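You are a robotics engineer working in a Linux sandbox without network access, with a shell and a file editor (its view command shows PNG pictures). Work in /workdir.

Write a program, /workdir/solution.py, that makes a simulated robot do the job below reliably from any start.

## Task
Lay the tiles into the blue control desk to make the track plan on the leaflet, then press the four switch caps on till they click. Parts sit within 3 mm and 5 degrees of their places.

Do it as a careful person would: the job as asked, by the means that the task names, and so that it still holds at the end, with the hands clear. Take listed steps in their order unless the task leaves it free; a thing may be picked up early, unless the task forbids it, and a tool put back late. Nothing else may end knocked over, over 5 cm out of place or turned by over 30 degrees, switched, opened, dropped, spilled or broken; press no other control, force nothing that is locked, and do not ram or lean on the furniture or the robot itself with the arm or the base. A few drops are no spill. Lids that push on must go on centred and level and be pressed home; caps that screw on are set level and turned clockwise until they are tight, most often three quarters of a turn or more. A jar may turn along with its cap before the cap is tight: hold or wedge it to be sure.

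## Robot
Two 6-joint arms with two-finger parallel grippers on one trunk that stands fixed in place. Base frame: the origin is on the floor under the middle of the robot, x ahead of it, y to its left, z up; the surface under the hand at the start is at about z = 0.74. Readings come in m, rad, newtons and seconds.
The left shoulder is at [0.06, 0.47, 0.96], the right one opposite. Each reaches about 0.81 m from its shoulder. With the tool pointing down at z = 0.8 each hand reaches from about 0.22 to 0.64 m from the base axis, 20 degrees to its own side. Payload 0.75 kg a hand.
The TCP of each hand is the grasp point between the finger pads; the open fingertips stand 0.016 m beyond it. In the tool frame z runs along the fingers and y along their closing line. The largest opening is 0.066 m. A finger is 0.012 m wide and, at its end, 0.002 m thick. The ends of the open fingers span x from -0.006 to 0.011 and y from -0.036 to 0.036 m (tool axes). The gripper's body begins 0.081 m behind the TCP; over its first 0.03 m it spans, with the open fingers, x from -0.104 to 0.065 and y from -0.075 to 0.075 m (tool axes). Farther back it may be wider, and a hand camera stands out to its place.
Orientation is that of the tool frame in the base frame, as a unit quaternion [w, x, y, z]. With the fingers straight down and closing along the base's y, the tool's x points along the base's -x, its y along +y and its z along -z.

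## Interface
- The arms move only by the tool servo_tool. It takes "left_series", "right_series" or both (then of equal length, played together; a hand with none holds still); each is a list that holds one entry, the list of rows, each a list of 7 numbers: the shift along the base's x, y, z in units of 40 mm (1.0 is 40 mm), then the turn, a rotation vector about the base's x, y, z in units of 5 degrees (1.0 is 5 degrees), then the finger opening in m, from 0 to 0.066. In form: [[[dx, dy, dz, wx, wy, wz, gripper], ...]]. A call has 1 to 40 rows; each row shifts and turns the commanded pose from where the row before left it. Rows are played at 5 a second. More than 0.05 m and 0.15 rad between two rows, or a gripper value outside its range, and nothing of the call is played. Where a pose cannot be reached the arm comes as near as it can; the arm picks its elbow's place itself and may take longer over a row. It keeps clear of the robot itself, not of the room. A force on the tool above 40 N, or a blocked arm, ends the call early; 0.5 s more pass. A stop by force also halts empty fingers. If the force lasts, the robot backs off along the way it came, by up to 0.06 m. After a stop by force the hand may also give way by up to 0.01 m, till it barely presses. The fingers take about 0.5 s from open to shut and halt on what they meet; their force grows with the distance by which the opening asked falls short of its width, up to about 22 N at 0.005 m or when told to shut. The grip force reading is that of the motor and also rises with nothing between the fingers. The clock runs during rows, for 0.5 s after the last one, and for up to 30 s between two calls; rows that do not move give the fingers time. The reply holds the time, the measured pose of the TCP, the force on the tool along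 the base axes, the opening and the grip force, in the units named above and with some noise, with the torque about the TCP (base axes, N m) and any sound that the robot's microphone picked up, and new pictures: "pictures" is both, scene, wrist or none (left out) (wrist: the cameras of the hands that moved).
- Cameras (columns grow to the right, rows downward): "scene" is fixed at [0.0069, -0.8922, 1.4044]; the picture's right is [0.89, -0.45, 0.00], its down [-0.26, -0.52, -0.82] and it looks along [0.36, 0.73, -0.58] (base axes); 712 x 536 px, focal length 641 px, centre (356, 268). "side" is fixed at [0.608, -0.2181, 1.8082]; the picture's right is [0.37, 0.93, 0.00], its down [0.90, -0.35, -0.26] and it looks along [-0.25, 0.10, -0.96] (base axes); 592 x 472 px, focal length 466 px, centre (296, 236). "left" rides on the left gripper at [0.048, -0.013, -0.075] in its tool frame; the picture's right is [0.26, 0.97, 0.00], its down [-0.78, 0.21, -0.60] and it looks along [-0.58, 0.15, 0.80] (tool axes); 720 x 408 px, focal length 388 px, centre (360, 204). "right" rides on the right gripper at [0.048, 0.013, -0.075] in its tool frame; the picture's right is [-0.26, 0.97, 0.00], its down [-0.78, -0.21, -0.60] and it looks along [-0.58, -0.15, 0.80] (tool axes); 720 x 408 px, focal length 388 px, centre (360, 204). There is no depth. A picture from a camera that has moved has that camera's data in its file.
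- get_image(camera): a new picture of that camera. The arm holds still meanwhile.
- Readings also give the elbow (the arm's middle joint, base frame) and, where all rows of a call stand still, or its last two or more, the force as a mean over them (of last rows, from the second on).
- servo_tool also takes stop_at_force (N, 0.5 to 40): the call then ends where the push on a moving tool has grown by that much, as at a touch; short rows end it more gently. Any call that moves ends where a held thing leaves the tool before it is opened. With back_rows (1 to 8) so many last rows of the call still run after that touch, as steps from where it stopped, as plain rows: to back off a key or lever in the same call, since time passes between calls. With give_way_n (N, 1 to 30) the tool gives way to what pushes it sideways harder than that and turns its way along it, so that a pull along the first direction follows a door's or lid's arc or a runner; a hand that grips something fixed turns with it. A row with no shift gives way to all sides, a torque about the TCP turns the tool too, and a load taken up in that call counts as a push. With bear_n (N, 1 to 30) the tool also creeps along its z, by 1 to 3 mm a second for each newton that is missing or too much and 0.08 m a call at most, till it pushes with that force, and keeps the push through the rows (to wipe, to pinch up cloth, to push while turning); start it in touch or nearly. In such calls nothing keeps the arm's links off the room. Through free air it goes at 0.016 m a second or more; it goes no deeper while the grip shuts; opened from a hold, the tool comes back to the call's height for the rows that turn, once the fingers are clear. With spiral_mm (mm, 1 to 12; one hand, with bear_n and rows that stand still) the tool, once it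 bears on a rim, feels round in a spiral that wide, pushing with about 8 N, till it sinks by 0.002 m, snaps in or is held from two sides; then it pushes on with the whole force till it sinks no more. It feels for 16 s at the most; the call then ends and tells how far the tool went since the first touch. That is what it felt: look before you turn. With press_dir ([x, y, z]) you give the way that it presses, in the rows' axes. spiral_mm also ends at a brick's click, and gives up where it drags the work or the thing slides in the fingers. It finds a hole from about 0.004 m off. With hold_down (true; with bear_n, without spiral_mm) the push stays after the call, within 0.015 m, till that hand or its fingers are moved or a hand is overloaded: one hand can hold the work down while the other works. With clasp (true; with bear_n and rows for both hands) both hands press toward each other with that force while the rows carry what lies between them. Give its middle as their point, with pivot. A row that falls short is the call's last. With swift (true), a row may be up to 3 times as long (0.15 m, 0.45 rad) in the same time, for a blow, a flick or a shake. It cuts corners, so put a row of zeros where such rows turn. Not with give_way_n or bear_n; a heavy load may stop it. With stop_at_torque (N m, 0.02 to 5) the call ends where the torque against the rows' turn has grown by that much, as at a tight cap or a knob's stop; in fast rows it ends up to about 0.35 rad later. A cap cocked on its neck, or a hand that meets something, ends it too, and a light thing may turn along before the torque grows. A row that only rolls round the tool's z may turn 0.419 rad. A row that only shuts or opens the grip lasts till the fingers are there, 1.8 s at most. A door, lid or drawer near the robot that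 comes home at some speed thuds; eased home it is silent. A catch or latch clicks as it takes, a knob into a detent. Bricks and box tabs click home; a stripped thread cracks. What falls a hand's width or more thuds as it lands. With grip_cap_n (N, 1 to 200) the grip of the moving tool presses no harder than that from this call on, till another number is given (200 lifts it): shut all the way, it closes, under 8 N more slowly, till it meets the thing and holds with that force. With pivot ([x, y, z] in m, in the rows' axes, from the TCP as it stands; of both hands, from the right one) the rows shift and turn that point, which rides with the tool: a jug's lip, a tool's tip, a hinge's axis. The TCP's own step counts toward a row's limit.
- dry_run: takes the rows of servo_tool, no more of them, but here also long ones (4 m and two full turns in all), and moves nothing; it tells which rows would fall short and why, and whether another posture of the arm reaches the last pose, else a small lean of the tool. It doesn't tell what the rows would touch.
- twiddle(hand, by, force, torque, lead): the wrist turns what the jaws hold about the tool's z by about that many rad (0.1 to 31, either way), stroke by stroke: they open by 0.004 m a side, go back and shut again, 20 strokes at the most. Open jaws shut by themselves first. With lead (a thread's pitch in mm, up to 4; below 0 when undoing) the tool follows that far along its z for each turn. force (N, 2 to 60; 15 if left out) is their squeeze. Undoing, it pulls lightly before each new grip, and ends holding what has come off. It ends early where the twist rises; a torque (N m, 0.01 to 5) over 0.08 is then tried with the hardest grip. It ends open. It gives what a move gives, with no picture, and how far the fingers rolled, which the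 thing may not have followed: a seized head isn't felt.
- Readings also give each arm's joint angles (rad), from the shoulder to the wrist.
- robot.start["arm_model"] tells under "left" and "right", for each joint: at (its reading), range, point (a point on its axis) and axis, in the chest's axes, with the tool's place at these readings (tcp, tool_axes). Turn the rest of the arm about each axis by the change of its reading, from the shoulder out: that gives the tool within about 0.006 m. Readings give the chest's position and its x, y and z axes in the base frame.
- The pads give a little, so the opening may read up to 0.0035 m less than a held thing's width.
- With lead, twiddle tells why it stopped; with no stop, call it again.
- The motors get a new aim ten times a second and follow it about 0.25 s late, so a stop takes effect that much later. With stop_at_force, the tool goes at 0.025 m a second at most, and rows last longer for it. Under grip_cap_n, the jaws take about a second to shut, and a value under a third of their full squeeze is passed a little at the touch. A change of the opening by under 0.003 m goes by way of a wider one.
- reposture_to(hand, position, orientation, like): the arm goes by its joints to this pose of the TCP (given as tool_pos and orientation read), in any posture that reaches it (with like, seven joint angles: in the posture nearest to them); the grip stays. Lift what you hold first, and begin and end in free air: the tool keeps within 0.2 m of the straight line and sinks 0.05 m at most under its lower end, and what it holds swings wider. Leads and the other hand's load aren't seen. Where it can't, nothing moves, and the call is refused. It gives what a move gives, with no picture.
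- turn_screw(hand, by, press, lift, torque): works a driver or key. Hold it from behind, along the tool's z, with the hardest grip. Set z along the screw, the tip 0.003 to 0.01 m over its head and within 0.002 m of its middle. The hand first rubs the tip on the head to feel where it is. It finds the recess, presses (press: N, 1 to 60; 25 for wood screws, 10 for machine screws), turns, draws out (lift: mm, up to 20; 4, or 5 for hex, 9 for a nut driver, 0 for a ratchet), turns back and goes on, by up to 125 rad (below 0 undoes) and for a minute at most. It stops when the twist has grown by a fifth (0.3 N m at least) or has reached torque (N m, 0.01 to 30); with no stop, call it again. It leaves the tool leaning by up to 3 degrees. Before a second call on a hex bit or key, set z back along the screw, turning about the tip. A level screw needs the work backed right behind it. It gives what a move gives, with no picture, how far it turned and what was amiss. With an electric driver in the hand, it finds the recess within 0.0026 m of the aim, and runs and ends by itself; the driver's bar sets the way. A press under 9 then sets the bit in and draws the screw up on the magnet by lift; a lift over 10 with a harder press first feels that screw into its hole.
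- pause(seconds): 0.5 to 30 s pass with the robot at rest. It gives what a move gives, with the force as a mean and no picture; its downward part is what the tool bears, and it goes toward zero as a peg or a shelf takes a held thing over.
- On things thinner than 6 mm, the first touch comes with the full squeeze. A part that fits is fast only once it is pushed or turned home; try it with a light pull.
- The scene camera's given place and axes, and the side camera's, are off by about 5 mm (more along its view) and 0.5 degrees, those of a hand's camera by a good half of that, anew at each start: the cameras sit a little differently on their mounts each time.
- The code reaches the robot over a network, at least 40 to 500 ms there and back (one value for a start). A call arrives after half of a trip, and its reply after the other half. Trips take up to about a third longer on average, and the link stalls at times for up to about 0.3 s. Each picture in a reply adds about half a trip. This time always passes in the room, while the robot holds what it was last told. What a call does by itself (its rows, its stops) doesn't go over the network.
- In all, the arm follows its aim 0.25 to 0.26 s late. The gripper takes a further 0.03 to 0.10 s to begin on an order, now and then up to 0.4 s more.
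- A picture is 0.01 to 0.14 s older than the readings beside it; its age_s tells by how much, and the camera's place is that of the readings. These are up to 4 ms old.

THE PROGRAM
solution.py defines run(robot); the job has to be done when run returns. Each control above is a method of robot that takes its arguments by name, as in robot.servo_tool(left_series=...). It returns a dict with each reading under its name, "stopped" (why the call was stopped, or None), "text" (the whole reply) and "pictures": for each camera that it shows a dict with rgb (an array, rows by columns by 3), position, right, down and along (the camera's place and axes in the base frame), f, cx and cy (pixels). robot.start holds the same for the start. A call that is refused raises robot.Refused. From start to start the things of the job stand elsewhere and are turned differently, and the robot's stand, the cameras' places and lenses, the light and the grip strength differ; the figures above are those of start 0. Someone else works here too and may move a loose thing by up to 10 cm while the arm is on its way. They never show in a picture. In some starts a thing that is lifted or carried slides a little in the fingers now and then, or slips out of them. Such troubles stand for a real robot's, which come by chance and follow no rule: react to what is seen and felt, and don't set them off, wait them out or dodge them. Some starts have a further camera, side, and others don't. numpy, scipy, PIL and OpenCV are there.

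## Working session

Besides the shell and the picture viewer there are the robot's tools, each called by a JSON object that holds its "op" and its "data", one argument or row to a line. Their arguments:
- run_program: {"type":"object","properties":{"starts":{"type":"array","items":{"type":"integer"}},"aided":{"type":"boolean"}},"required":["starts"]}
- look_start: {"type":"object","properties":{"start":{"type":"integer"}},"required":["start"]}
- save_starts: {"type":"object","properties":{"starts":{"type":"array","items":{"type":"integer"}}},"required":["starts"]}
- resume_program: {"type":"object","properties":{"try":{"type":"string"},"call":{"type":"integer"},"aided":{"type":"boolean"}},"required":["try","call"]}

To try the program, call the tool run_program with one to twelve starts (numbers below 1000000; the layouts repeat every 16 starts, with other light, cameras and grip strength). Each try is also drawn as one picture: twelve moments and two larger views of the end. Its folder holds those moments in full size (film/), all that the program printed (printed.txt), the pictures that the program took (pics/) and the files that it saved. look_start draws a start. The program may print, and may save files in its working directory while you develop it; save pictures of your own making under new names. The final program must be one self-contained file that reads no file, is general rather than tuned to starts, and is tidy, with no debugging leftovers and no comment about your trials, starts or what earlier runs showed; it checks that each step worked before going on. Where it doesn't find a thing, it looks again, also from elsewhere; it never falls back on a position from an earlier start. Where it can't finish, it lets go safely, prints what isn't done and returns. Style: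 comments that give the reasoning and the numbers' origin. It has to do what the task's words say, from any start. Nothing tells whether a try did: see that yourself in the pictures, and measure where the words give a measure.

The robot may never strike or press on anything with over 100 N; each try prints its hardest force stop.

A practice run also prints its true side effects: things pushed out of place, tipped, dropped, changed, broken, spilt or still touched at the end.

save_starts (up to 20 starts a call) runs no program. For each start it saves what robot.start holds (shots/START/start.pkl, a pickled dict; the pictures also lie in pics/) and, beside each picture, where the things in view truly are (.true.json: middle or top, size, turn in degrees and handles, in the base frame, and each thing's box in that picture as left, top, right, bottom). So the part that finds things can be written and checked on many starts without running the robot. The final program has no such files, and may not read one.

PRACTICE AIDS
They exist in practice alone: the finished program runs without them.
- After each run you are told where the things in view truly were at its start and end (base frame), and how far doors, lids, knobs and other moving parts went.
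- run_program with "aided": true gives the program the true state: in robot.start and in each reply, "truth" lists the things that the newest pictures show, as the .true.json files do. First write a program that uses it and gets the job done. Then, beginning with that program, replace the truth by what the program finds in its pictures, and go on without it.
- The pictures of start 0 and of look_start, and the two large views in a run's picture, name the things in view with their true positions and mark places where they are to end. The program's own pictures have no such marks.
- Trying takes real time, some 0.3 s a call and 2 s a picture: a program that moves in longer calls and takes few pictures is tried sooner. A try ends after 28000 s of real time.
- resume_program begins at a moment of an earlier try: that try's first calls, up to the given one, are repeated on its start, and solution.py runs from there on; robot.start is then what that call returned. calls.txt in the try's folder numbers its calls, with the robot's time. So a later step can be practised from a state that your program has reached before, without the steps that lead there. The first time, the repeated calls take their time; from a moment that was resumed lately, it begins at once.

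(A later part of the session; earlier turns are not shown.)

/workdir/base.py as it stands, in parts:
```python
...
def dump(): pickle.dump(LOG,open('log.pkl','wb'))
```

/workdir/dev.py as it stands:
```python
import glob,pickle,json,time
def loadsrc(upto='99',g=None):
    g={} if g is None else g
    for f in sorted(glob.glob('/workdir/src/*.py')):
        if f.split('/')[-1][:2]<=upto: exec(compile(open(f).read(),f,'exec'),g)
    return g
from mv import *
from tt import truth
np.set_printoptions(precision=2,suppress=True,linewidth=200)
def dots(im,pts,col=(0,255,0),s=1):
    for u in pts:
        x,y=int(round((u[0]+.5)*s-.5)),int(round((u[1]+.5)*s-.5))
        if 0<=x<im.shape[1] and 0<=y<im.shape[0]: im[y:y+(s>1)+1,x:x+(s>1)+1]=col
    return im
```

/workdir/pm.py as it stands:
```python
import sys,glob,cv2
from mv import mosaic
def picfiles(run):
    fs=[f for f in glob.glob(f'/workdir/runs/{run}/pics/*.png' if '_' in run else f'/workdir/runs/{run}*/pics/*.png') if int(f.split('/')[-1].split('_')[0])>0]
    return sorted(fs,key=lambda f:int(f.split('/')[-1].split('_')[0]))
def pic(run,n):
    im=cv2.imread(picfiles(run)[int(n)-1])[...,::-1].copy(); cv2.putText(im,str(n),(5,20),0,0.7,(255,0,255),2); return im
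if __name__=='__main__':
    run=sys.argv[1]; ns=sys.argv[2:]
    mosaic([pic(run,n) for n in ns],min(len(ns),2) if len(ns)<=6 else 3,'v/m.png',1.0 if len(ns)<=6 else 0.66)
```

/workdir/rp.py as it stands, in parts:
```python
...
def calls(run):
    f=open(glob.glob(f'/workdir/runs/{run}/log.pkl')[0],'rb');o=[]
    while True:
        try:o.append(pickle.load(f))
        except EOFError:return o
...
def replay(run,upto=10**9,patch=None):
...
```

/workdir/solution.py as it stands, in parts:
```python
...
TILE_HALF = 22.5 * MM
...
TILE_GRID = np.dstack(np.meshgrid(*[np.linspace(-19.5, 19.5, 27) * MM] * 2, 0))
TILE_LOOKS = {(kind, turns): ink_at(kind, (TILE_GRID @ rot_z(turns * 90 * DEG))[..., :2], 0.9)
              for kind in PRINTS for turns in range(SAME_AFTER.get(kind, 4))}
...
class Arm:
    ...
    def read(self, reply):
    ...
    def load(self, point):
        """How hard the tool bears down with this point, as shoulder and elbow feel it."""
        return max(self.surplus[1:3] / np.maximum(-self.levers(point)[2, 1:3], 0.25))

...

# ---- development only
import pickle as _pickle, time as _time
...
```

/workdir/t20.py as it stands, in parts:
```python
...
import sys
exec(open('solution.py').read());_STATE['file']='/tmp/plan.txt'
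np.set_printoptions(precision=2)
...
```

```bash
cd /workdir && cat > t42.py <<'E'
import pickle,glob,numpy as np,collections
exec(open('solution.py').read().split('# ---- development only')[0])
S=[s for f in sorted(glob.glob('v/name_*.pkl')) for s in pickle.load(open(f,'rb'))]
def feats(s):
    colours,shown=s['col'].astype(float),s['shown']
    if shown.mean()<.5: return None
    colours=colours[shown]
    ground = np.median(colours[colours.min(1) >= np.percentile(colours.min(1), 60)], axis=0) + 1
    colours = (colours / ground).ravel()
    x, y = np.repeat(TILE_GRID[shown, :2] / TILE_HALF, 3, axis=0).T
    shades = np.c_[np.ones_like(x), x, y, x * x, x * y, y * y]
    res={}
    for key, look in TILE_LOOKS.items():
        l=look[shown].reshape(-1, 1)
        best=[]
        for c in (1.1,.9,.7,.5,.35):
            lit = shades * (1+(l-1)*c)
            best.append((np.sqrt(((lit @ np.linalg.solve(lit.T @ lit, lit.T @ colours) - colours) ** 2).mean()),c))
        res[key]=min(best)
    order=sorted(res,key=res.get)
    return dict(kind=order[0][0],turns=order[0][1],best=res[order[0]][0],c=res[order[0]][1],second=res[order[1]][0],plain=res['blank',0][0],g=ground)
for s in S: s['f']=feats(s)
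pickle.dump(S,open('v/names.pkl','wb'))
E
python3 t42.py; cat > t43.py <<'E'
import pickle,numpy as np,collections,math
np.set_printoptions(precision=3,suppress=True,linewidth=200)
S=[s for s in pickle.load(open('v/names.pkl','rb')) if s['f']]
def yaw(p): return math.degrees(math.atan2(p[1,0]-p[0,1],p[0,0]+p[1,1]))
for s in S:
    s['pos']=s['d']<13 and abs((yaw(s['pose'])-s['lab'][1]+45)%90-45)<6 and s['q']>.55
    s['cand']=s['q']>.55 and (s['vis']>.85 or s['who']=='measure')
P=[s for s in S if s['pos'] and s['cand']]; N=[s for s in S if not s['pos'] and s['cand']]
print(len(S),len(P),len(N))
for k in sorted({s['lab'][0] for s in P}):
    Q=[s for s in P if s['lab'][0]==k]; ok=[s for s in Q if s['f']['kind']==k]
    print('%-16s'%k,len(Q),len(ok),'old',sum(s['old']==k for s in Q),'best/plain',np.percentile([s['f']['best']/s['f']['plain'] for s in ok],[50,90,99,100]),'best',np.percentile([s['f']['best'] for s in ok],[50,90,99,100]),'b/second',np.percentile([s['f']['best']/s['f']['second'] for s in ok],[50,90,99,100]),collections.Counter(s['f']['kind'] for s in Q if s['f']['kind']!=k))
print('neg')
for s in N:
    f=s['f']
    if f['g'].min()/f['g'].max()>.72 and f['best']<.15 and (f['kind']=='blank' or f['best']/f['plain']<.85): print(s['run'],s['p'],s['who'],s['px'].round(),'q %.2f d %.0f'%(s['q'],s['d']),s['lab'],f['kind'],'%.3f %.3f %.3f'%(f['best'],f['second'],f['plain']),f['c'],s['old'],f['g'].round())
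E
python3 t43.py
```

```text
3801 2336 686
blank            177 174 old 177 best/plain [1. 1. 1. 1.] best [0.009 0.04  0.059 0.064] b/second [0.15  0.747 0.957 0.972] Counter({'curve': 3})
buffer stop      185 183 old 183 best/plain [0.202 0.321 0.421 0.451] best [0.037 0.058 0.069 0.082] b/second [0.277 0.446 0.811 1.   ] Counter({'straight': 2})
curve            332 332 old 332 best/plain [0.207 0.323 0.483 0.611] best [0.031 0.054 0.074 0.081] b/second [0.23  0.363 0.52  0.621] Counter()
engine shed      206 206 old 206 best/plain [0.207 0.307 0.441 0.51 ] best [0.039 0.06  0.082 0.102] b/second [0.217 0.326 0.466 0.563] Counter()
mirrored points  199 198 old 194 best/plain [0.233 0.337 0.488 0.894] best [0.05  0.075 0.101 0.194] b/second [0.333 0.486 0.728 0.976] Counter({'curve': 1})
platform         249 248 old 204 best/plain [0.19  0.311 0.359 0.383] best [0.041 0.058 0.079 0.088] b/second [0.273 0.49  0.533 0.672] Counter({'blank': 1})
points           416 414 old 400 best/plain [0.279 0.386 0.573 0.883] best [0.06  0.088 0.139 0.225] b/second [0.391 0.537 0.687 0.952] Counter({'curve': 1, 'buffer stop': 1})
signal           209 209 old 208 best/plain [0.198 0.28  0.365 0.371] best [0.04  0.056 0.079 0.08 ] b/second [0.302 0.422 0.516 0.538] Counter()
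straight         207 207 old 207 best/plain [0.171 0.269 0.407 0.492] best [0.03  0.046 0.064 0.098] b/second [0.261 0.413 0.631 0.698] Counter()
turntable        156 156 old 149 best/plain [0.271 0.469 0.519 0.555] best [0.059 0.097 0.109 0.115] b/second [0.394 0.631 0.674 0.696] Counter()
neg
012_start0 4 find_tiles [173. 133.] q 0.65 d 99 None blank 0.135 0.137 0.135 0.35 None [151. 144. 120.]
012_start0 14 find_tiles [357. 251.] q 0.65 d 99 None blank 0.057 0.085 0.057 0.35 blank [136. 131. 104.]
012_start0 14 find_tiles [428. 236.] q 0.74 d 99 None straight 0.135 0.151 0.193 0.9 None [143. 139. 114.]
012_start0 31 find_tiles [243. 270.] q 0.65 d 24 ('platform', 0.0) straight 0.124 0.149 0.183 0.9 None [143. 143. 127.]
012_start1 22 find_tiles [301. 190.] q 0.61 d 21 ('platform', 92.0) platform 0.104 0.122 0.147 0.5 None [211. 218. 211.]
012_start1 99 find_tiles [293. 246.] q 0.77 d 23 ('straight', -90.0) blank 0.120 0.123 0.120 0.35 None [254. 252. 236.]
012_start1 100 find_tiles [113. 173.] q 0.71 d 16 ('points', -91.0) blank 0.129 0.132 0.129 0.35 None [226. 224. 208.]
012_start1 100 find_tiles [119. 146.] q 0.93 d 14 ('platform', -90.0) platform 0.061 0.182 0.253 0.9 platform [226. 224. 209.]
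012_start1 100 find_tiles [ 86. 132.] q 0.63 d 18 ('buffer stop', 90.0) straight 0.098 0.156 0.215 1.1 straight [228. 227. 212.]
012_start1 100 find_tiles [ 72. 126.] q 0.97 d 14 ('buffer stop', 90.0) buffer stop 0.048 0.157 0.208 1.1 buffer stop [229. 227. 212.]
012_start1 100 find_tiles [ 51. 219.] q 1.00 d 19 ('blank', -1.0) blank 0.006 0.062 0.006 0.35 blank [238. 237. 222.]
012_start1 100 find_tiles [ 61. 174.] q 0.91 d 17 ('signal', -90.0) signal 0.066 0.155 0.243 1.1 signal [233. 231. 217.]
012_start1 101 find_tiles [379. 384.] q 0.97 d 14 ('turntable', -90.0) turntable 0.105 0.136 0.162 0.5 None [235. 236. 220.]
012_start1 102 find_tiles [457. 196.] q 0.75 d 17 ('blank', -1.0) blank 0.143 0.143 0.143 0.35 None [224. 222. 205.]
012_start1 103 find_tiles [311. 190.] q 1.00 d 14 ('engine shed', 0.0) engine shed 0.041 0.154 0.162 0.9 engine shed [254. 251. 236.]
012_start1 103 find_tiles [315. 283.] q 0.95 d 18 ('turntable', -90.0) turntable 0.093 0.150 0.201 0.9 turntable [251. 252. 235.]
012_start1 103 find_tiles [283. 189.] q 0.60 d 27 ('curve', -1.0) blank 0.103 0.110 0.103 0.35 blank [254. 252. 236.]
012_start1 103 find_tiles [267. 281.] q 0.93 d 18 ('straight', -90.0) straight 0.037 0.129 0.191 0.9 straight [255. 255. 241.]
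012_start1 105 find_tiles [295. 340.] q 0.97 d 14 ('engine shed', 0.0) engine shed 0.040 0.210 0.218 1.1 engine shed [211. 210. 195.]
012_start1 105 find_tiles [272. 248.] q 0.97 d 14 ('turntable', -90.0) turntable 0.097 0.162 0.217 0.9 turntable [214. 215. 197.]
012_start1 105 find_tiles [320. 337.] q 0.60 d 20 ('engine shed', 0.0) blank 0.128 0.134 0.128 0.35 None [208. 206. 189.]
012_start1 105 find_tiles [331. 335.] q 0.63 d 22 ('curve', -1.0) blank 0.109 0.123 0.109 0.35 blank [207. 205. 188.]
012_start1 105 find_tiles [341. 334.] q 0.93 d 14 ('curve', -1.0) curve 0.040 0.152 0.168 1.1 curve [206. 204. 187.]
012_start1 105 find_tiles [326. 266.] q 0.71 d 26 ('points', 89.0) blank 0.104 0.107 0.104 0.35 blank [216. 214. 197.]
012_start1 105 find_tiles [418. 205.] q 0.58 d 22 ('blank', -1.0) blank 0.145 0.147 0.145 0.35 None [239. 237. 223.]
012_start1 105 find_tiles [426. 246.] q 0.75 d 22 ('blank', -1.0) blank 0.127 0.128 0.127 0.35 None [230. 228. 214.]
012_start1 105 find_tiles [436. 300.] q 0.74 d 23 ('buffer stop', 90.0) blank 0.111 0.112 0.111 0.35 None [210. 208. 194.]
012_start1 105 find_tiles [447. 271.] q 0.65 d 16 ('signal', -90.0) buffer stop 0.138 0.140 0.185 0.7 None [218. 216. 202.]
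012_start1 105 find_tiles [438. 220.] q 0.62 d 15 ('blank', -1.0) blank 0.097 0.107 0.097 0.35 blank [238. 237. 222.]
012_start1 106 find_tiles [669. 143.] q 0.63 d 23 ('platform', -90.0) straight 0.101 0.154 0.214 1.1 straight [231. 239. 229.]
012_start1 106 find_tiles [652. 143.] q 0.96 d 16 ('buffer stop', 90.0) buffer stop 0.050 0.155 0.204 1.1 buffer stop [232. 239. 229.]
012_start1 106 find_tiles [640. 196.] q 0.93 d 18 ('signal', -90.0) signal 0.061 0.144 0.233 1.1 signal [235. 242. 233.]
012_start1 106 find_tiles [646. 168.] q 0.73 d 25 ('signal', -90.0) blank 0.108 0.108 0.108 0.35 blank [234. 241. 232.]
012_start1 111 find_tiles [275. 374.] q 0.77 d 26 ('points', 89.0) blank 0.118 0.120 0.118 0.35 None [237. 236. 222.]
012_start1 114 find_tiles [468.  51.] q 0.61 d 25 ('blank', -1.0) blank 0.140 0.145 0.140 0.35 None [242. 249. 241.]
012_start1 114 find_tiles [461.  35.] q 1.00 d 13 ('blank', -1.0) blank 0.003 0.063 0.003 0.35 blank [242. 249. 241.]
012_start1 116 find_tiles [318. 288.] q 0.63 d 22 ('buffer stop', 90.0) straight 0.090 0.145 0.203 0.9 straight [216. 216. 200.]
012_start1 116 find_tiles [339. 274.] q 0.73 d 21 ('buffer stop', 90.0) blank 0.118 0.119 0.118 0.35 None [213. 212. 197.]
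012_start1 116 find_tiles [355. 225.] q 0.75 d 23 ('blank', -1.0) blank 0.129 0.131 0.129 0.35 None [210. 209. 195.]
012_start1 116 find_tiles [362. 255.] q 0.63 d 17 ('signal', -90.0) straight 0.137 0.139 0.185 0.7 None [210. 208. 194.]
012_start10 11 find_tiles [384. 183.] q 0.81 d 99 None blank 0.142 0.143 0.142 0.35 None [124. 141. 156.]
012_start10 15 find_tiles [410. 126.] q 0.90 d 13 ('points', -128.0) points 0.053 0.158 0.232 0.9 points [204. 204. 184.]
012_start10 17 find_tiles [346. 105.] q 0.93 d 13 ('points', -128.0) points 0.045 0.150 0.218 0.9 points [215. 214. 195.]
012_start10 25 find_tiles [408. 194.] q 0.89 d 14 ('points', -128.0) points 0.040 0.156 0.226 0.9 points [254. 253. 231.]
012_start10 25 find_tiles [500. 127.] q 0.98 d 15 ('engine shed', -93.0) engine shed 0.034 0.203 0.213 1.1 engine shed [202. 201. 181.]
012_start10 26 find_tiles [306. 197.] q 0.63 d 34 ('straight', 0.0) platform 0.084 0.107 0.134 0.5 None [232. 232. 213.]
012_start10 43 measure [356. 106.] q 0.98 d 14 ('engine shed', -93.0) engine shed 0.042 0.199 0.209 1.1 engine shed [140. 137. 120.]
012_start10 44 measure [362. 144.] q 0.92 d 13 ('engine shed', -93.0) engine shed 0.065 0.175 0.183 0.9 engine shed [126. 123. 108.]
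012_start10 53 measure [357. 146.] q 0.77 d 14 ('signal', -90.0) signal 0.057 0.160 0.235 1.1 signal [140. 141. 124.]
012_start10 55 measure [355. 146.] q 0.66 d 13 ('signal', -90.0) signal 0.055 0.152 0.226 1.1 signal [140. 141. 126.]
012_start10 64 measure [352. 180.] q 0.82 d 14 ('points', -128.0) points 0.078 0.151 0.224 1.1 points [234. 233. 211.]
012_start11 60 find_tiles [262. 166.] q 0.64 d 18 ('curve', 0.0) blank 0.107 0.114 0.107 0.35 blank [227. 238. 223.]
012_start11 64 find_tiles [350. 378.] q 0.57 d 15 ('buffer stop', 90.0) blank 0.099 0.109 0.099 0.35 blank [200. 210. 196.]
012_start11 65 find_tiles [387. 282.] q 0.69 d 18 ('curve', 0.0) curve 0.096 0.131 0.132 0.5 curve [226. 236. 222.]
012_start11 65 find_tiles [370. 319.] q 0.76 d 17 ('platform', -90.0) platform 0.033 0.150 0.214 0.9 platform [226. 236. 222.]
012_start11 65 find_tiles [397. 366.] q 0.94 d 18 ('signal', -90.0) signal 0.030 0.121 0.195 0.9 signal [228. 239. 226.]
012_start11 65 find_tiles [373. 359.] q 0.74 d 31 ('signal', -90.0) blank 0.087 0.098 0.087 0.35 blank [228. 239. 225.]
012_start11 65 find_tiles [353. 353.] q 0.97 d 18 ('buffer stop', 90.0) buffer stop 0.050 0.131 0.172 0.9 buffer stop [227. 238. 224.]
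012_start11 67 find_tiles [338. 369.] q 0.73 d 27 ('signal', -90.0) blank 0.093 0.100 0.093 0.35 blank [215. 220. 204.]
012_start11 75 find_tiles [441. 327.] q 0.89 d 16 ('signal', -90.0) signal 0.090 0.150 0.203 0.9 signal [224. 229. 214.]
012_start11 80 find_tiles [341. 366.] q 0.87 d 14 ('engine shed', 0.0) engine shed 0.038 0.164 0.174 0.9 engine shed [220. 230. 216.]
012_start11 82 find_tiles [663.  79.] q 0.72 d 24 ('signal', -90.0) blank 0.105 0.111 0.105 0.35 blank [245. 251. 233.]
012_start11 85 find_tiles [409. 302.] q 0.71 d 16 ('curve', 0.0) curve 0.079 0.128 0.135 0.7 curve [238. 249. 234.]
012_start11 85 find_tiles [390. 341.] q 0.82 d 16 ('platform', -90.0) platform 0.040 0.147 0.209 0.9 platform [237. 248. 234.]
012_start11 85 find_tiles [394. 384.] q 0.74 d 30 ('signal', -90.0) blank 0.090 0.100 0.090 0.35 blank [240. 251. 237.]
012_start11 85 find_tiles [372. 376.] q 0.97 d 17 ('buffer stop', 90.0) buffer stop 0.040 0.129 0.173 0.9 buffer stop [238. 250. 235.]
012_start11 88 find_tiles [ 75. 120.] q 0.83 d 14 ('curve', 0.0) curve 0.060 0.141 0.156 0.9 curve [235. 246. 231.]
012_start11 99 find_tiles [324.  53.] q 0.62 d 21 ('signal', -89.0) buffer stop 0.141 0.143 0.196 0.9 None [220. 231. 215.]
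012_start11 109 find_tiles [480. 270.] q 0.59 d 99 None blank 0.098 0.102 0.098 0.35 blank [211. 206. 184.]
012_start11 115 find_tiles [534. 320.] q 0.59 d 25 ('curve', 1.0) blank 0.116 0.122 0.116 0.35 None [211. 221. 204.]
012_start12 12 find_tiles [580.  84.] q 0.57 d 99 None straight 0.091 0.135 0.177 0.9 straight [147. 150. 132.]
012_start12 12 find_tiles [520.  44.] q 0.59 d 99 None blank 0.033 0.067 0.033 0.35 blank [145. 149. 132.]
012_start13 14 find_tiles [356. 264.] q 0.73 d 22 ('buffer stop', -107.0) buffer stop 0.077 0.090 0.151 0.7 buffer stop [189. 190. 172.]
012_start13 44 find_tiles [304. 181.] q 0.61 d 15 ('buffer stop', 90.0) straight 0.077 0.115 0.160 0.7 straight [195. 198. 181.]
012_start2 14 find_tiles [650.  59.] q 0.56 d 19 ('straight', 81.0) platform 0.085 0.107 0.116 0.35 None [181. 187. 173.]
012_start3 101 find_tiles [351. 250.] q 0.58 d 25 ('straight', 89.0) blank 0.119 0.121 0.119 0.35 None [159. 156. 145.]
012_start3 102 find_tiles [550. 121.] q 0.74 d 21 ('signal', -90.0) blank 0.109 0.112 0.109 0.35 blank [184. 181. 170.]
012_start3 102 find_tiles [607. 136.] q 0.70 d 16 ('buffer stop', 89.0) blank 0.096 0.106 0.096 0.35 blank [180. 177. 166.]
012_start3 102 find_tiles [532.  96.] q 0.60 d 18 ('blank', -91.0) blank 0.102 0.113 0.102 0.35 blank [183. 180. 170.]
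012_start3 105 find_tiles [241. 260.] q 0.73 d 19 ('buffer stop', 89.0) blank 0.085 0.098 0.085 0.35 blank [177. 174. 162.]
012_start3 105 find_tiles [267. 209.] q 0.75 d 25 ('signal', -90.0) blank 0.124 0.125 0.124 0.35 None [178. 175. 162.]
012_start3 105 find_tiles [295. 194.] q 0.62 d 17 ('blank', -91.0) blank 0.115 0.122 0.115 0.35 None [186. 184. 170.]
012_start3 106 find_tiles [580. 145.] q 0.90 d 13 ('curve', -1.0) curve 0.032 0.140 0.156 0.9 curve [176. 173. 160.]
012_start3 106 find_tiles [533.  44.] q 0.72 d 17 ('buffer stop', 89.0) blank 0.093 0.104 0.093 0.35 blank [184. 182. 169.]
012_start3 106 find_tiles [442.  59.] q 0.60 d 17 ('blank', -91.0) blank 0.120 0.128 0.120 0.35 None [184. 181. 169.]
012_start3 107 find_tiles [237. 372.] q 0.58 d 99 None blank 0.054 0.077 0.054 0.35 blank [157. 150. 129.]
012_start3 116 find_tiles [411. 333.] q 0.78 d 20 ('platform', -90.0) platform 0.064 0.198 0.265 1.1 platform [178. 176. 162.]
012_start3 116 find_tiles [325. 356.] q 0.71 d 21 ('curve', 180.0) curve 0.092 0.138 0.145 0.7 curve [187. 184. 171.]
012_start3 116 find_tiles [381. 315.] q 0.58 d 30 ('points', -91.0) blank 0.036 0.063 0.036 0.35 blank [181. 178. 164.]
012_start3 116 find_tiles [401. 299.] q 0.88 d 17 ('buffer stop', 89.0) buffer stop 0.069 0.148 0.189 0.9 buffer stop [181. 178. 164.]
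012_start3 116 find_tiles [310. 323.] q 1.00 d 15 ('blank', -91.0) blank 0.007 0.062 0.007 0.35 blank [191. 188. 175.]
012_start3 116 find_tiles [355. 311.] q 0.87 d 19 ('signal', -90.0) signal 0.062 0.131 0.217 0.9 signal [184. 180. 167.]
012_start3 116 find_tiles [379. 305.] q 0.73 d 29 ('signal', -90.0) blank 0.090 0.100 0.090 0.35 blank [182. 179. 166.]
012_start3 117 find_tiles [460. 306.] q 0.64 d 19 ('straight', 89.0) straight 0.099 0.150 0.193 0.9 straight [165. 163. 150.]
012_start3 117 find_tiles [429. 272.] q 0.79 d 14 ('curve', 180.0) curve 0.087 0.135 0.142 0.7 curve [165. 162. 150.]
012_start3 117 find_tiles [415. 218.] q 0.74 d 24 ('blank', -91.0) blank 0.119 0.120 0.119 0.35 None [159. 156. 145.]
012_start4 5 find_tiles [498. 320.] q 0.69 d 20 ('buffer stop', 179.0) buffer stop 0.093 0.117 0.172 0.9 buffer stop [196. 193. 176.]
012_start4 5 find_tiles [426. 111.] q 0.76 d 99 None blank 0.134 0.134 0.134 0.35 None [126. 148. 169.]
012_start4 9 find_tiles [476. 237.] q 0.56 d 99 None curve 0.129 0.161 0.165 0.7 None [140. 133. 110.]
012_start4 12 find_tiles [230. 227.] q 0.59 d 21 ('mirrored points', -128.0) buffer stop 0.145 0.150 0.182 0.7 None [229. 234. 221.]
012_start5 7 find_tiles [670.  29.] q 0.69 d 99 None curve 0.073 0.138 0.153 0.9 curve [132. 128. 107.]
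012_start5 15 find_tiles [457. 239.] q 0.59 d 99 None blank 0.092 0.098 0.092 0.35 blank [141. 137. 119.]
012_start5 15 find_tiles [621. 118.] q 0.56 d 84 ('points', 119.0) blank 0.027 0.061 0.027 0.35 blank [197. 184. 165.]
012_start6 9 find_tiles [337. 252.] q 0.65 d 29 ('points', -109.0) straight 0.080 0.089 0.110 0.5 None [204. 201. 183.]
012_start6 23 find_tiles [259. 305.] q 0.72 d 25 ('straight', -1.0) platform 0.087 0.111 0.128 0.5 None [210. 214. 206.]
012_start9 12 find_tiles [324. 282.] q 0.62 d 24 ('mirrored points', 81.0) buffer stop 0.086 0.089 0.126 0.5 None [201. 207. 192.]
014_start14 17 find_tiles [251. 239.] q 0.78 d 99 None blank 0.145 0.152 0.145 0.35 blank [206. 198. 179.]
014_start14 19 find_tiles [263. 371.] q 0.56 d 67 ('engine shed', -88.0) blank 0.059 0.077 0.059 0.35 blank [231. 218. 202.]
014_start14 24 find_tiles [358. 329.] q 0.57 d 99 None blank 0.126 0.136 0.126 0.35 blank [211. 196. 179.]
014_start14 25 find_tiles [305. 184.] q 0.76 d 61 ('points', 20.0) blank 0.025 0.066 0.025 0.35 blank [256. 243. 189.]
014_start14 26 find_tiles [308. 110.] q 0.68 d 99 None blank 0.022 0.064 0.022 0.35 blank [256. 239. 187.]
014_start14 30 find_tiles [389. 343.] q 0.64 d 99 None blank 0.146 0.147 0.146 0.35 None [149. 139. 133.]
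014_start14 45 find_tiles [609. 193.] q 0.82 d 15 ('buffer stop', 90.0) buffer stop 0.062 0.144 0.186 0.9 buffer stop [256. 256. 256.]
014_start14 50 find_tiles [497. 368.] q 0.62 d 99 None blank 0.014 0.060 0.014 0.35 blank [180. 167. 151.]
014_start14 80 find_tiles [612. 193.] q 0.90 d 14 ('buffer stop', 90.0) buffer stop 0.054 0.142 0.186 0.9 buffer stop [256. 256. 256.]
014_start14 118 find_tiles [276. 225.] q 0.72 d 24 ('turntable', -90.0) blank 0.110 0.125 0.110 0.35 blank [244. 244. 238.]
014_start14 119 find_tiles [252.  50.] q 0.62 d 22 ('straight', -90.0) platform 0.142 0.155 0.179 0.5 None [239. 239. 234.]
014_start14 119 find_tiles [ 98. 126.] q 0.61 d 15 ('buffer stop', 90.0) blank 0.085 0.096 0.085 0.35 blank [247. 247. 244.]
014_start14 121 find_tiles [619. 146.] q 0.66 d 29 ('straight', -90.0) blank 0.073 0.090 0.073 0.35 blank [256. 256. 256.]
014_start14 121 find_tiles [592.  81.] q 0.93 d 14 ('curve', 0.0) curve 0.042 0.141 0.158 0.9 curve [256. 256. 256.]
014_start14 122 find_tiles [222. 375.] q 0.90 d 16 ('signal', -90.0) signal 0.058 0.132 0.203 0.9 signal [254. 255. 254.]
014_start14 122 find_tiles [471.  57.] q 0.71 d 99 None blank 0.020 0.064 0.020 0.35 blank [256. 252. 205.]
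014_start14 128 find_tiles [110. 116.] q 0.75 d 18 ('mirrored points', -90.0) blank 0.130 0.141 0.130 0.35 blank [250. 250. 243.]
014_start14 128 find_tiles [ 82. 125.] q 0.74 d 15 ('mirrored points', -90.0) mirrored points 0.099 0.143 0.198 0.7 None [248. 248. 242.]
014_start14 128 find_tiles [ 35. 143.] q 0.96 d 15 ('engine shed', -1.0) engine shed 0.038 0.194 0.203 1.1 engine shed [245. 245. 238.]
014_start14 130 find_tiles [104. 113.] q 0.72 d 19 ('mirrored points', -90.0) blank 0.133 0.143 0.133 0.35 blank [222. 222. 217.]
014_start14 130 find_tiles [ 76. 122.] q 0.73 d 17 ('mirrored points', -90.0) mirrored points 0.108 0.147 0.201 0.7 None [221. 221. 216.]
014_start14 132 find_tiles [ 99. 111.] q 0.72 d 19 ('mirrored points', -90.0) blank 0.132 0.142 0.132 0.35 blank [231. 231. 226.]
014_start14 132 find_tiles [ 71. 120.] q 0.87 d 14 ('mirrored points', -90.0) mirrored points 0.099 0.148 0.201 0.7 None [230. 230. 224.]
014_start14 134 find_tiles [100. 116.] q 0.72 d 19 ('mirrored points', -90.0) blank 0.132 0.143 0.132 0.35 blank [233. 233. 227.]
014_start14 134 find_tiles [ 72. 126.] q 0.79 d 14 ('mirrored points', -90.0) mirrored points 0.104 0.148 0.200 0.7 None [232. 232. 226.]
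014_start14 136 find_tiles [ 97. 116.] q 0.74 d 19 ('mirrored points', -90.0) blank 0.133 0.143 0.133 0.35 blank [234. 234. 228.]
014_start14 136 find_tiles [ 69. 125.] q 0.81 d 14 ('mirrored points', -90.0) mirrored points 0.104 0.149 0.202 0.7 None [233. 232. 227.]
014_start14 138 find_tiles [ 88. 115.] q 0.73 d 19 ('mirrored points', -90.0) blank 0.133 0.144 0.133 0.35 blank [239. 239. 233.]
014_start14 138 find_tiles [ 59. 124.] q 0.78 d 14 ('mirrored points', -90.0) mirrored points 0.104 0.148 0.202 0.7 None [238. 237. 232.]
014_start14 140 find_tiles [ 68. 124.] q 0.72 d 16 ('mirrored points', -90.0) mirrored points 0.108 0.146 0.200 0.7 None [251. 250. 244.]
014_start14 140 find_tiles [ 96. 115.] q 0.76 d 18 ('mirrored points', -90.0) blank 0.133 0.143 0.133 0.35 blank [252. 252. 245.]
014_start14 142 find_tiles [ 77. 123.] q 0.88 d 14 ('mirrored points', -90.0) mirrored points 0.098 0.146 0.202 0.7 None [218. 218. 212.]
014_start14 142 find_tiles [105. 113.] q 0.73 d 19 ('mirrored points', -90.0) blank 0.133 0.143 0.133 0.35 blank [219. 219. 213.]
014_start14 144 find_tiles [105. 113.] q 0.72 d 18 ('mirrored points', -90.0) blank 0.132 0.142 0.132 0.35 blank [226. 226. 220.]
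014_start14 144 find_tiles [ 77. 122.] q 0.71 d 16 ('mirrored points', -90.0) mirrored points 0.105 0.146 0.202 0.7 None [225. 225. 219.]
014_start14 146 find_tiles [ 93. 115.] q 0.74 d 19 ('mirrored points', -90.0) blank 0.132 0.142 0.132 0.35 blank [243. 243. 237.]
014_start14 146 find_tiles [ 65. 125.] q 0.74 d 15 ('mirrored points', -90.0) mirrored points 0.103 0.146 0.201 0.7 None [242. 242. 236.]
014_start14 154 find_tiles [244. 311.] q 0.69 d 18 ('signal', -90.0) blank 0.111 0.113 0.111 0.35 blank [248. 248. 246.]
014_start14 156 find_tiles [243. 311.] q 0.68 d 18 ('signal', -90.0) blank 0.108 0.111 0.108 0.35 blank [255. 255. 255.]
014_start14 162 find_tiles [242. 310.] q 0.69 d 18 ('signal', -90.0) blank 0.107 0.110 0.107 0.35 blank [255. 255. 255.]
014_start14 164 find_tiles [241. 311.] q 0.69 d 18 ('signal', -90.0) blank 0.109 0.112 0.109 0.35 blank [256. 256. 255.]
014_start14 166 find_tiles [241. 311.] q 0.68 d 19 ('signal', -90.0) blank 0.110 0.112 0.110 0.35 blank [238. 238. 236.]
014_start15 4 find_tiles [147.  70.] q 0.56 d 99 None blank 0.144 0.146 0.144 0.35 blank [164. 154. 130.]
014_start15 12 find_tiles [265. 257.] q 0.70 d 27 ('points', -89.0) platform 0.090 0.117 0.132 0.5 blank [185. 189. 179.]
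014_start15 18 find_tiles [312. 198.] q 0.68 d 28 ('points', -89.0) platform 0.138 0.150 0.176 0.5 None [240. 231. 211.]
014_start7 13 find_tiles [60. 56.] q 0.58 d 99 None blank 0.136 0.144 0.136 0.35 blank [182. 187. 179.]
014_start7 15 find_tiles [392. 201.] q 0.60 d 99 None blank 0.015 0.060 0.015 0.35 blank [155. 157. 154.]
014_start7 18 find_tiles [680.  87.] q 0.57 d 99 None blank 0.129 0.132 0.129 0.35 blank [142. 148. 139.]
014_start7 27 find_tiles [387. 337.] q 0.81 d 18 ('turntable', -93.0) turntable 0.074 0.098 0.113 0.35 blank [186. 195. 178.]
014_start7 97 find_tiles [213.  37.] q 0.75 d 25 ('platform', -90.0) blank 0.077 0.087 0.077 0.35 blank [202. 212. 206.]
014_start7 97 find_tiles [299.  69.] q 0.75 d 23 ('blank', -180.0) blank 0.126 0.126 0.126 0.35 blank [200. 210. 205.]
014_start7 97 find_tiles [279. 101.] q 0.60 d 17 ('signal', -90.0) buffer stop 0.137 0.145 0.194 0.9 None [198. 208. 204.]
014_start7 100 find_tiles [517. 368.] q 0.59 d 17 ('curve', 0.0) blank 0.121 0.127 0.121 0.35 blank [172. 182. 179.]
014_start7 102 find_tiles [102. 119.] q 0.61 d 26 ('engine shed', 1.0) blank 0.134 0.139 0.134 0.35 blank [164. 173. 169.]
014_start7 102 find_tiles [244.  75.] q 0.65 d 25 ('straight', -89.0) platform 0.144 0.165 0.189 0.7 None [153. 162. 159.]
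014_start8 7 find_tiles [290. 349.] q 0.68 d 29 ('mirrored points', -86.0) platform 0.096 0.120 0.122 0.35 blank [202. 197. 174.]
014_start8 11 find_tiles [237. 194.] q 0.56 d 99 None buffer stop 0.120 0.126 0.145 0.5 None [ 86. 103. 114.]
014_start8 16 find_tiles [672. 199.] q 0.60 d 99 None blank 0.128 0.137 0.128 0.35 blank [122. 117.  96.]
```

```bash
cd /workdir
cat > t44.py <<'E'
"""collect notice views: python3 t44.py RUN..."""
from rp import *
import sys
for run in sys.argv[1:]:
    out=[]; C=calls(run); files=picfiles(run+'/')
    def patch(g):
        V=g['View'].__init__
        def init(s,*a,**k): V(s,*a,**k); s.n=g['_STATE']['n']; s.p=g['_STATE']['pic']
        g['View'].__init__=init
        N=g['Scene'].notice
        def notice(self,view,*a,**k):
            out.append(dict(run=run,p=view.p,file=files[view.p-1],camera=view.camera,clear=np.packbits(view.clear),f=view.focal,c=view.centre,truth=C[view.n][2].get('truth'),room=dict(self.room.__dict__),loose=[(p.kind,p.pose) for p in self.loose],fitted=[(p.kind,p.pose) for p in self.fitted]))
            return N(self,view,*a,**k)
        g['Scene'].notice=notice
    try: replay(run,upto=2000,patch=patch)
    except Exception as e: print(run,repr(e))
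    pickle.dump(out,open(f'v/notice_{run}.pkl','wb')); print(run,len(out),flush=True)
E
export OMP_NUM_THREADS=1 OPENBLAS_NUM_THREADS=1; (python3 t44.py 014_start14 014_start7 012_start{0,1,2,3,4,5} > /tmp/a.txt 2>&1 &) ; python3 t44.py 014_start15 014_start8 012_start{6,9,10,11,12,13} | grep start | paste -s; sleep 30; grep start /tmp/a.txt | paste -s; cat ed.py
```

```text
014_start15 20	014_start8 20	012_start6 20	012_start9 17	012_start10 23	012_start11 67	012_start12 23	012_start13 OverflowError("cannot fit 'int' into an index-sized integer")	012_start13 118
014_start14 86	014_start7 31	012_start0 20	012_start1 38	012_start2 17	012_start3 39	012_start4 19	012_start5 21
def sub(p,*pairs):
    p='/workdir/src/'+p;s=open(p).read()
    for a,b in pairs:
        assert a in s,(p,a);s=s.replace(a,b)
    open(p,'w').write(s)
```

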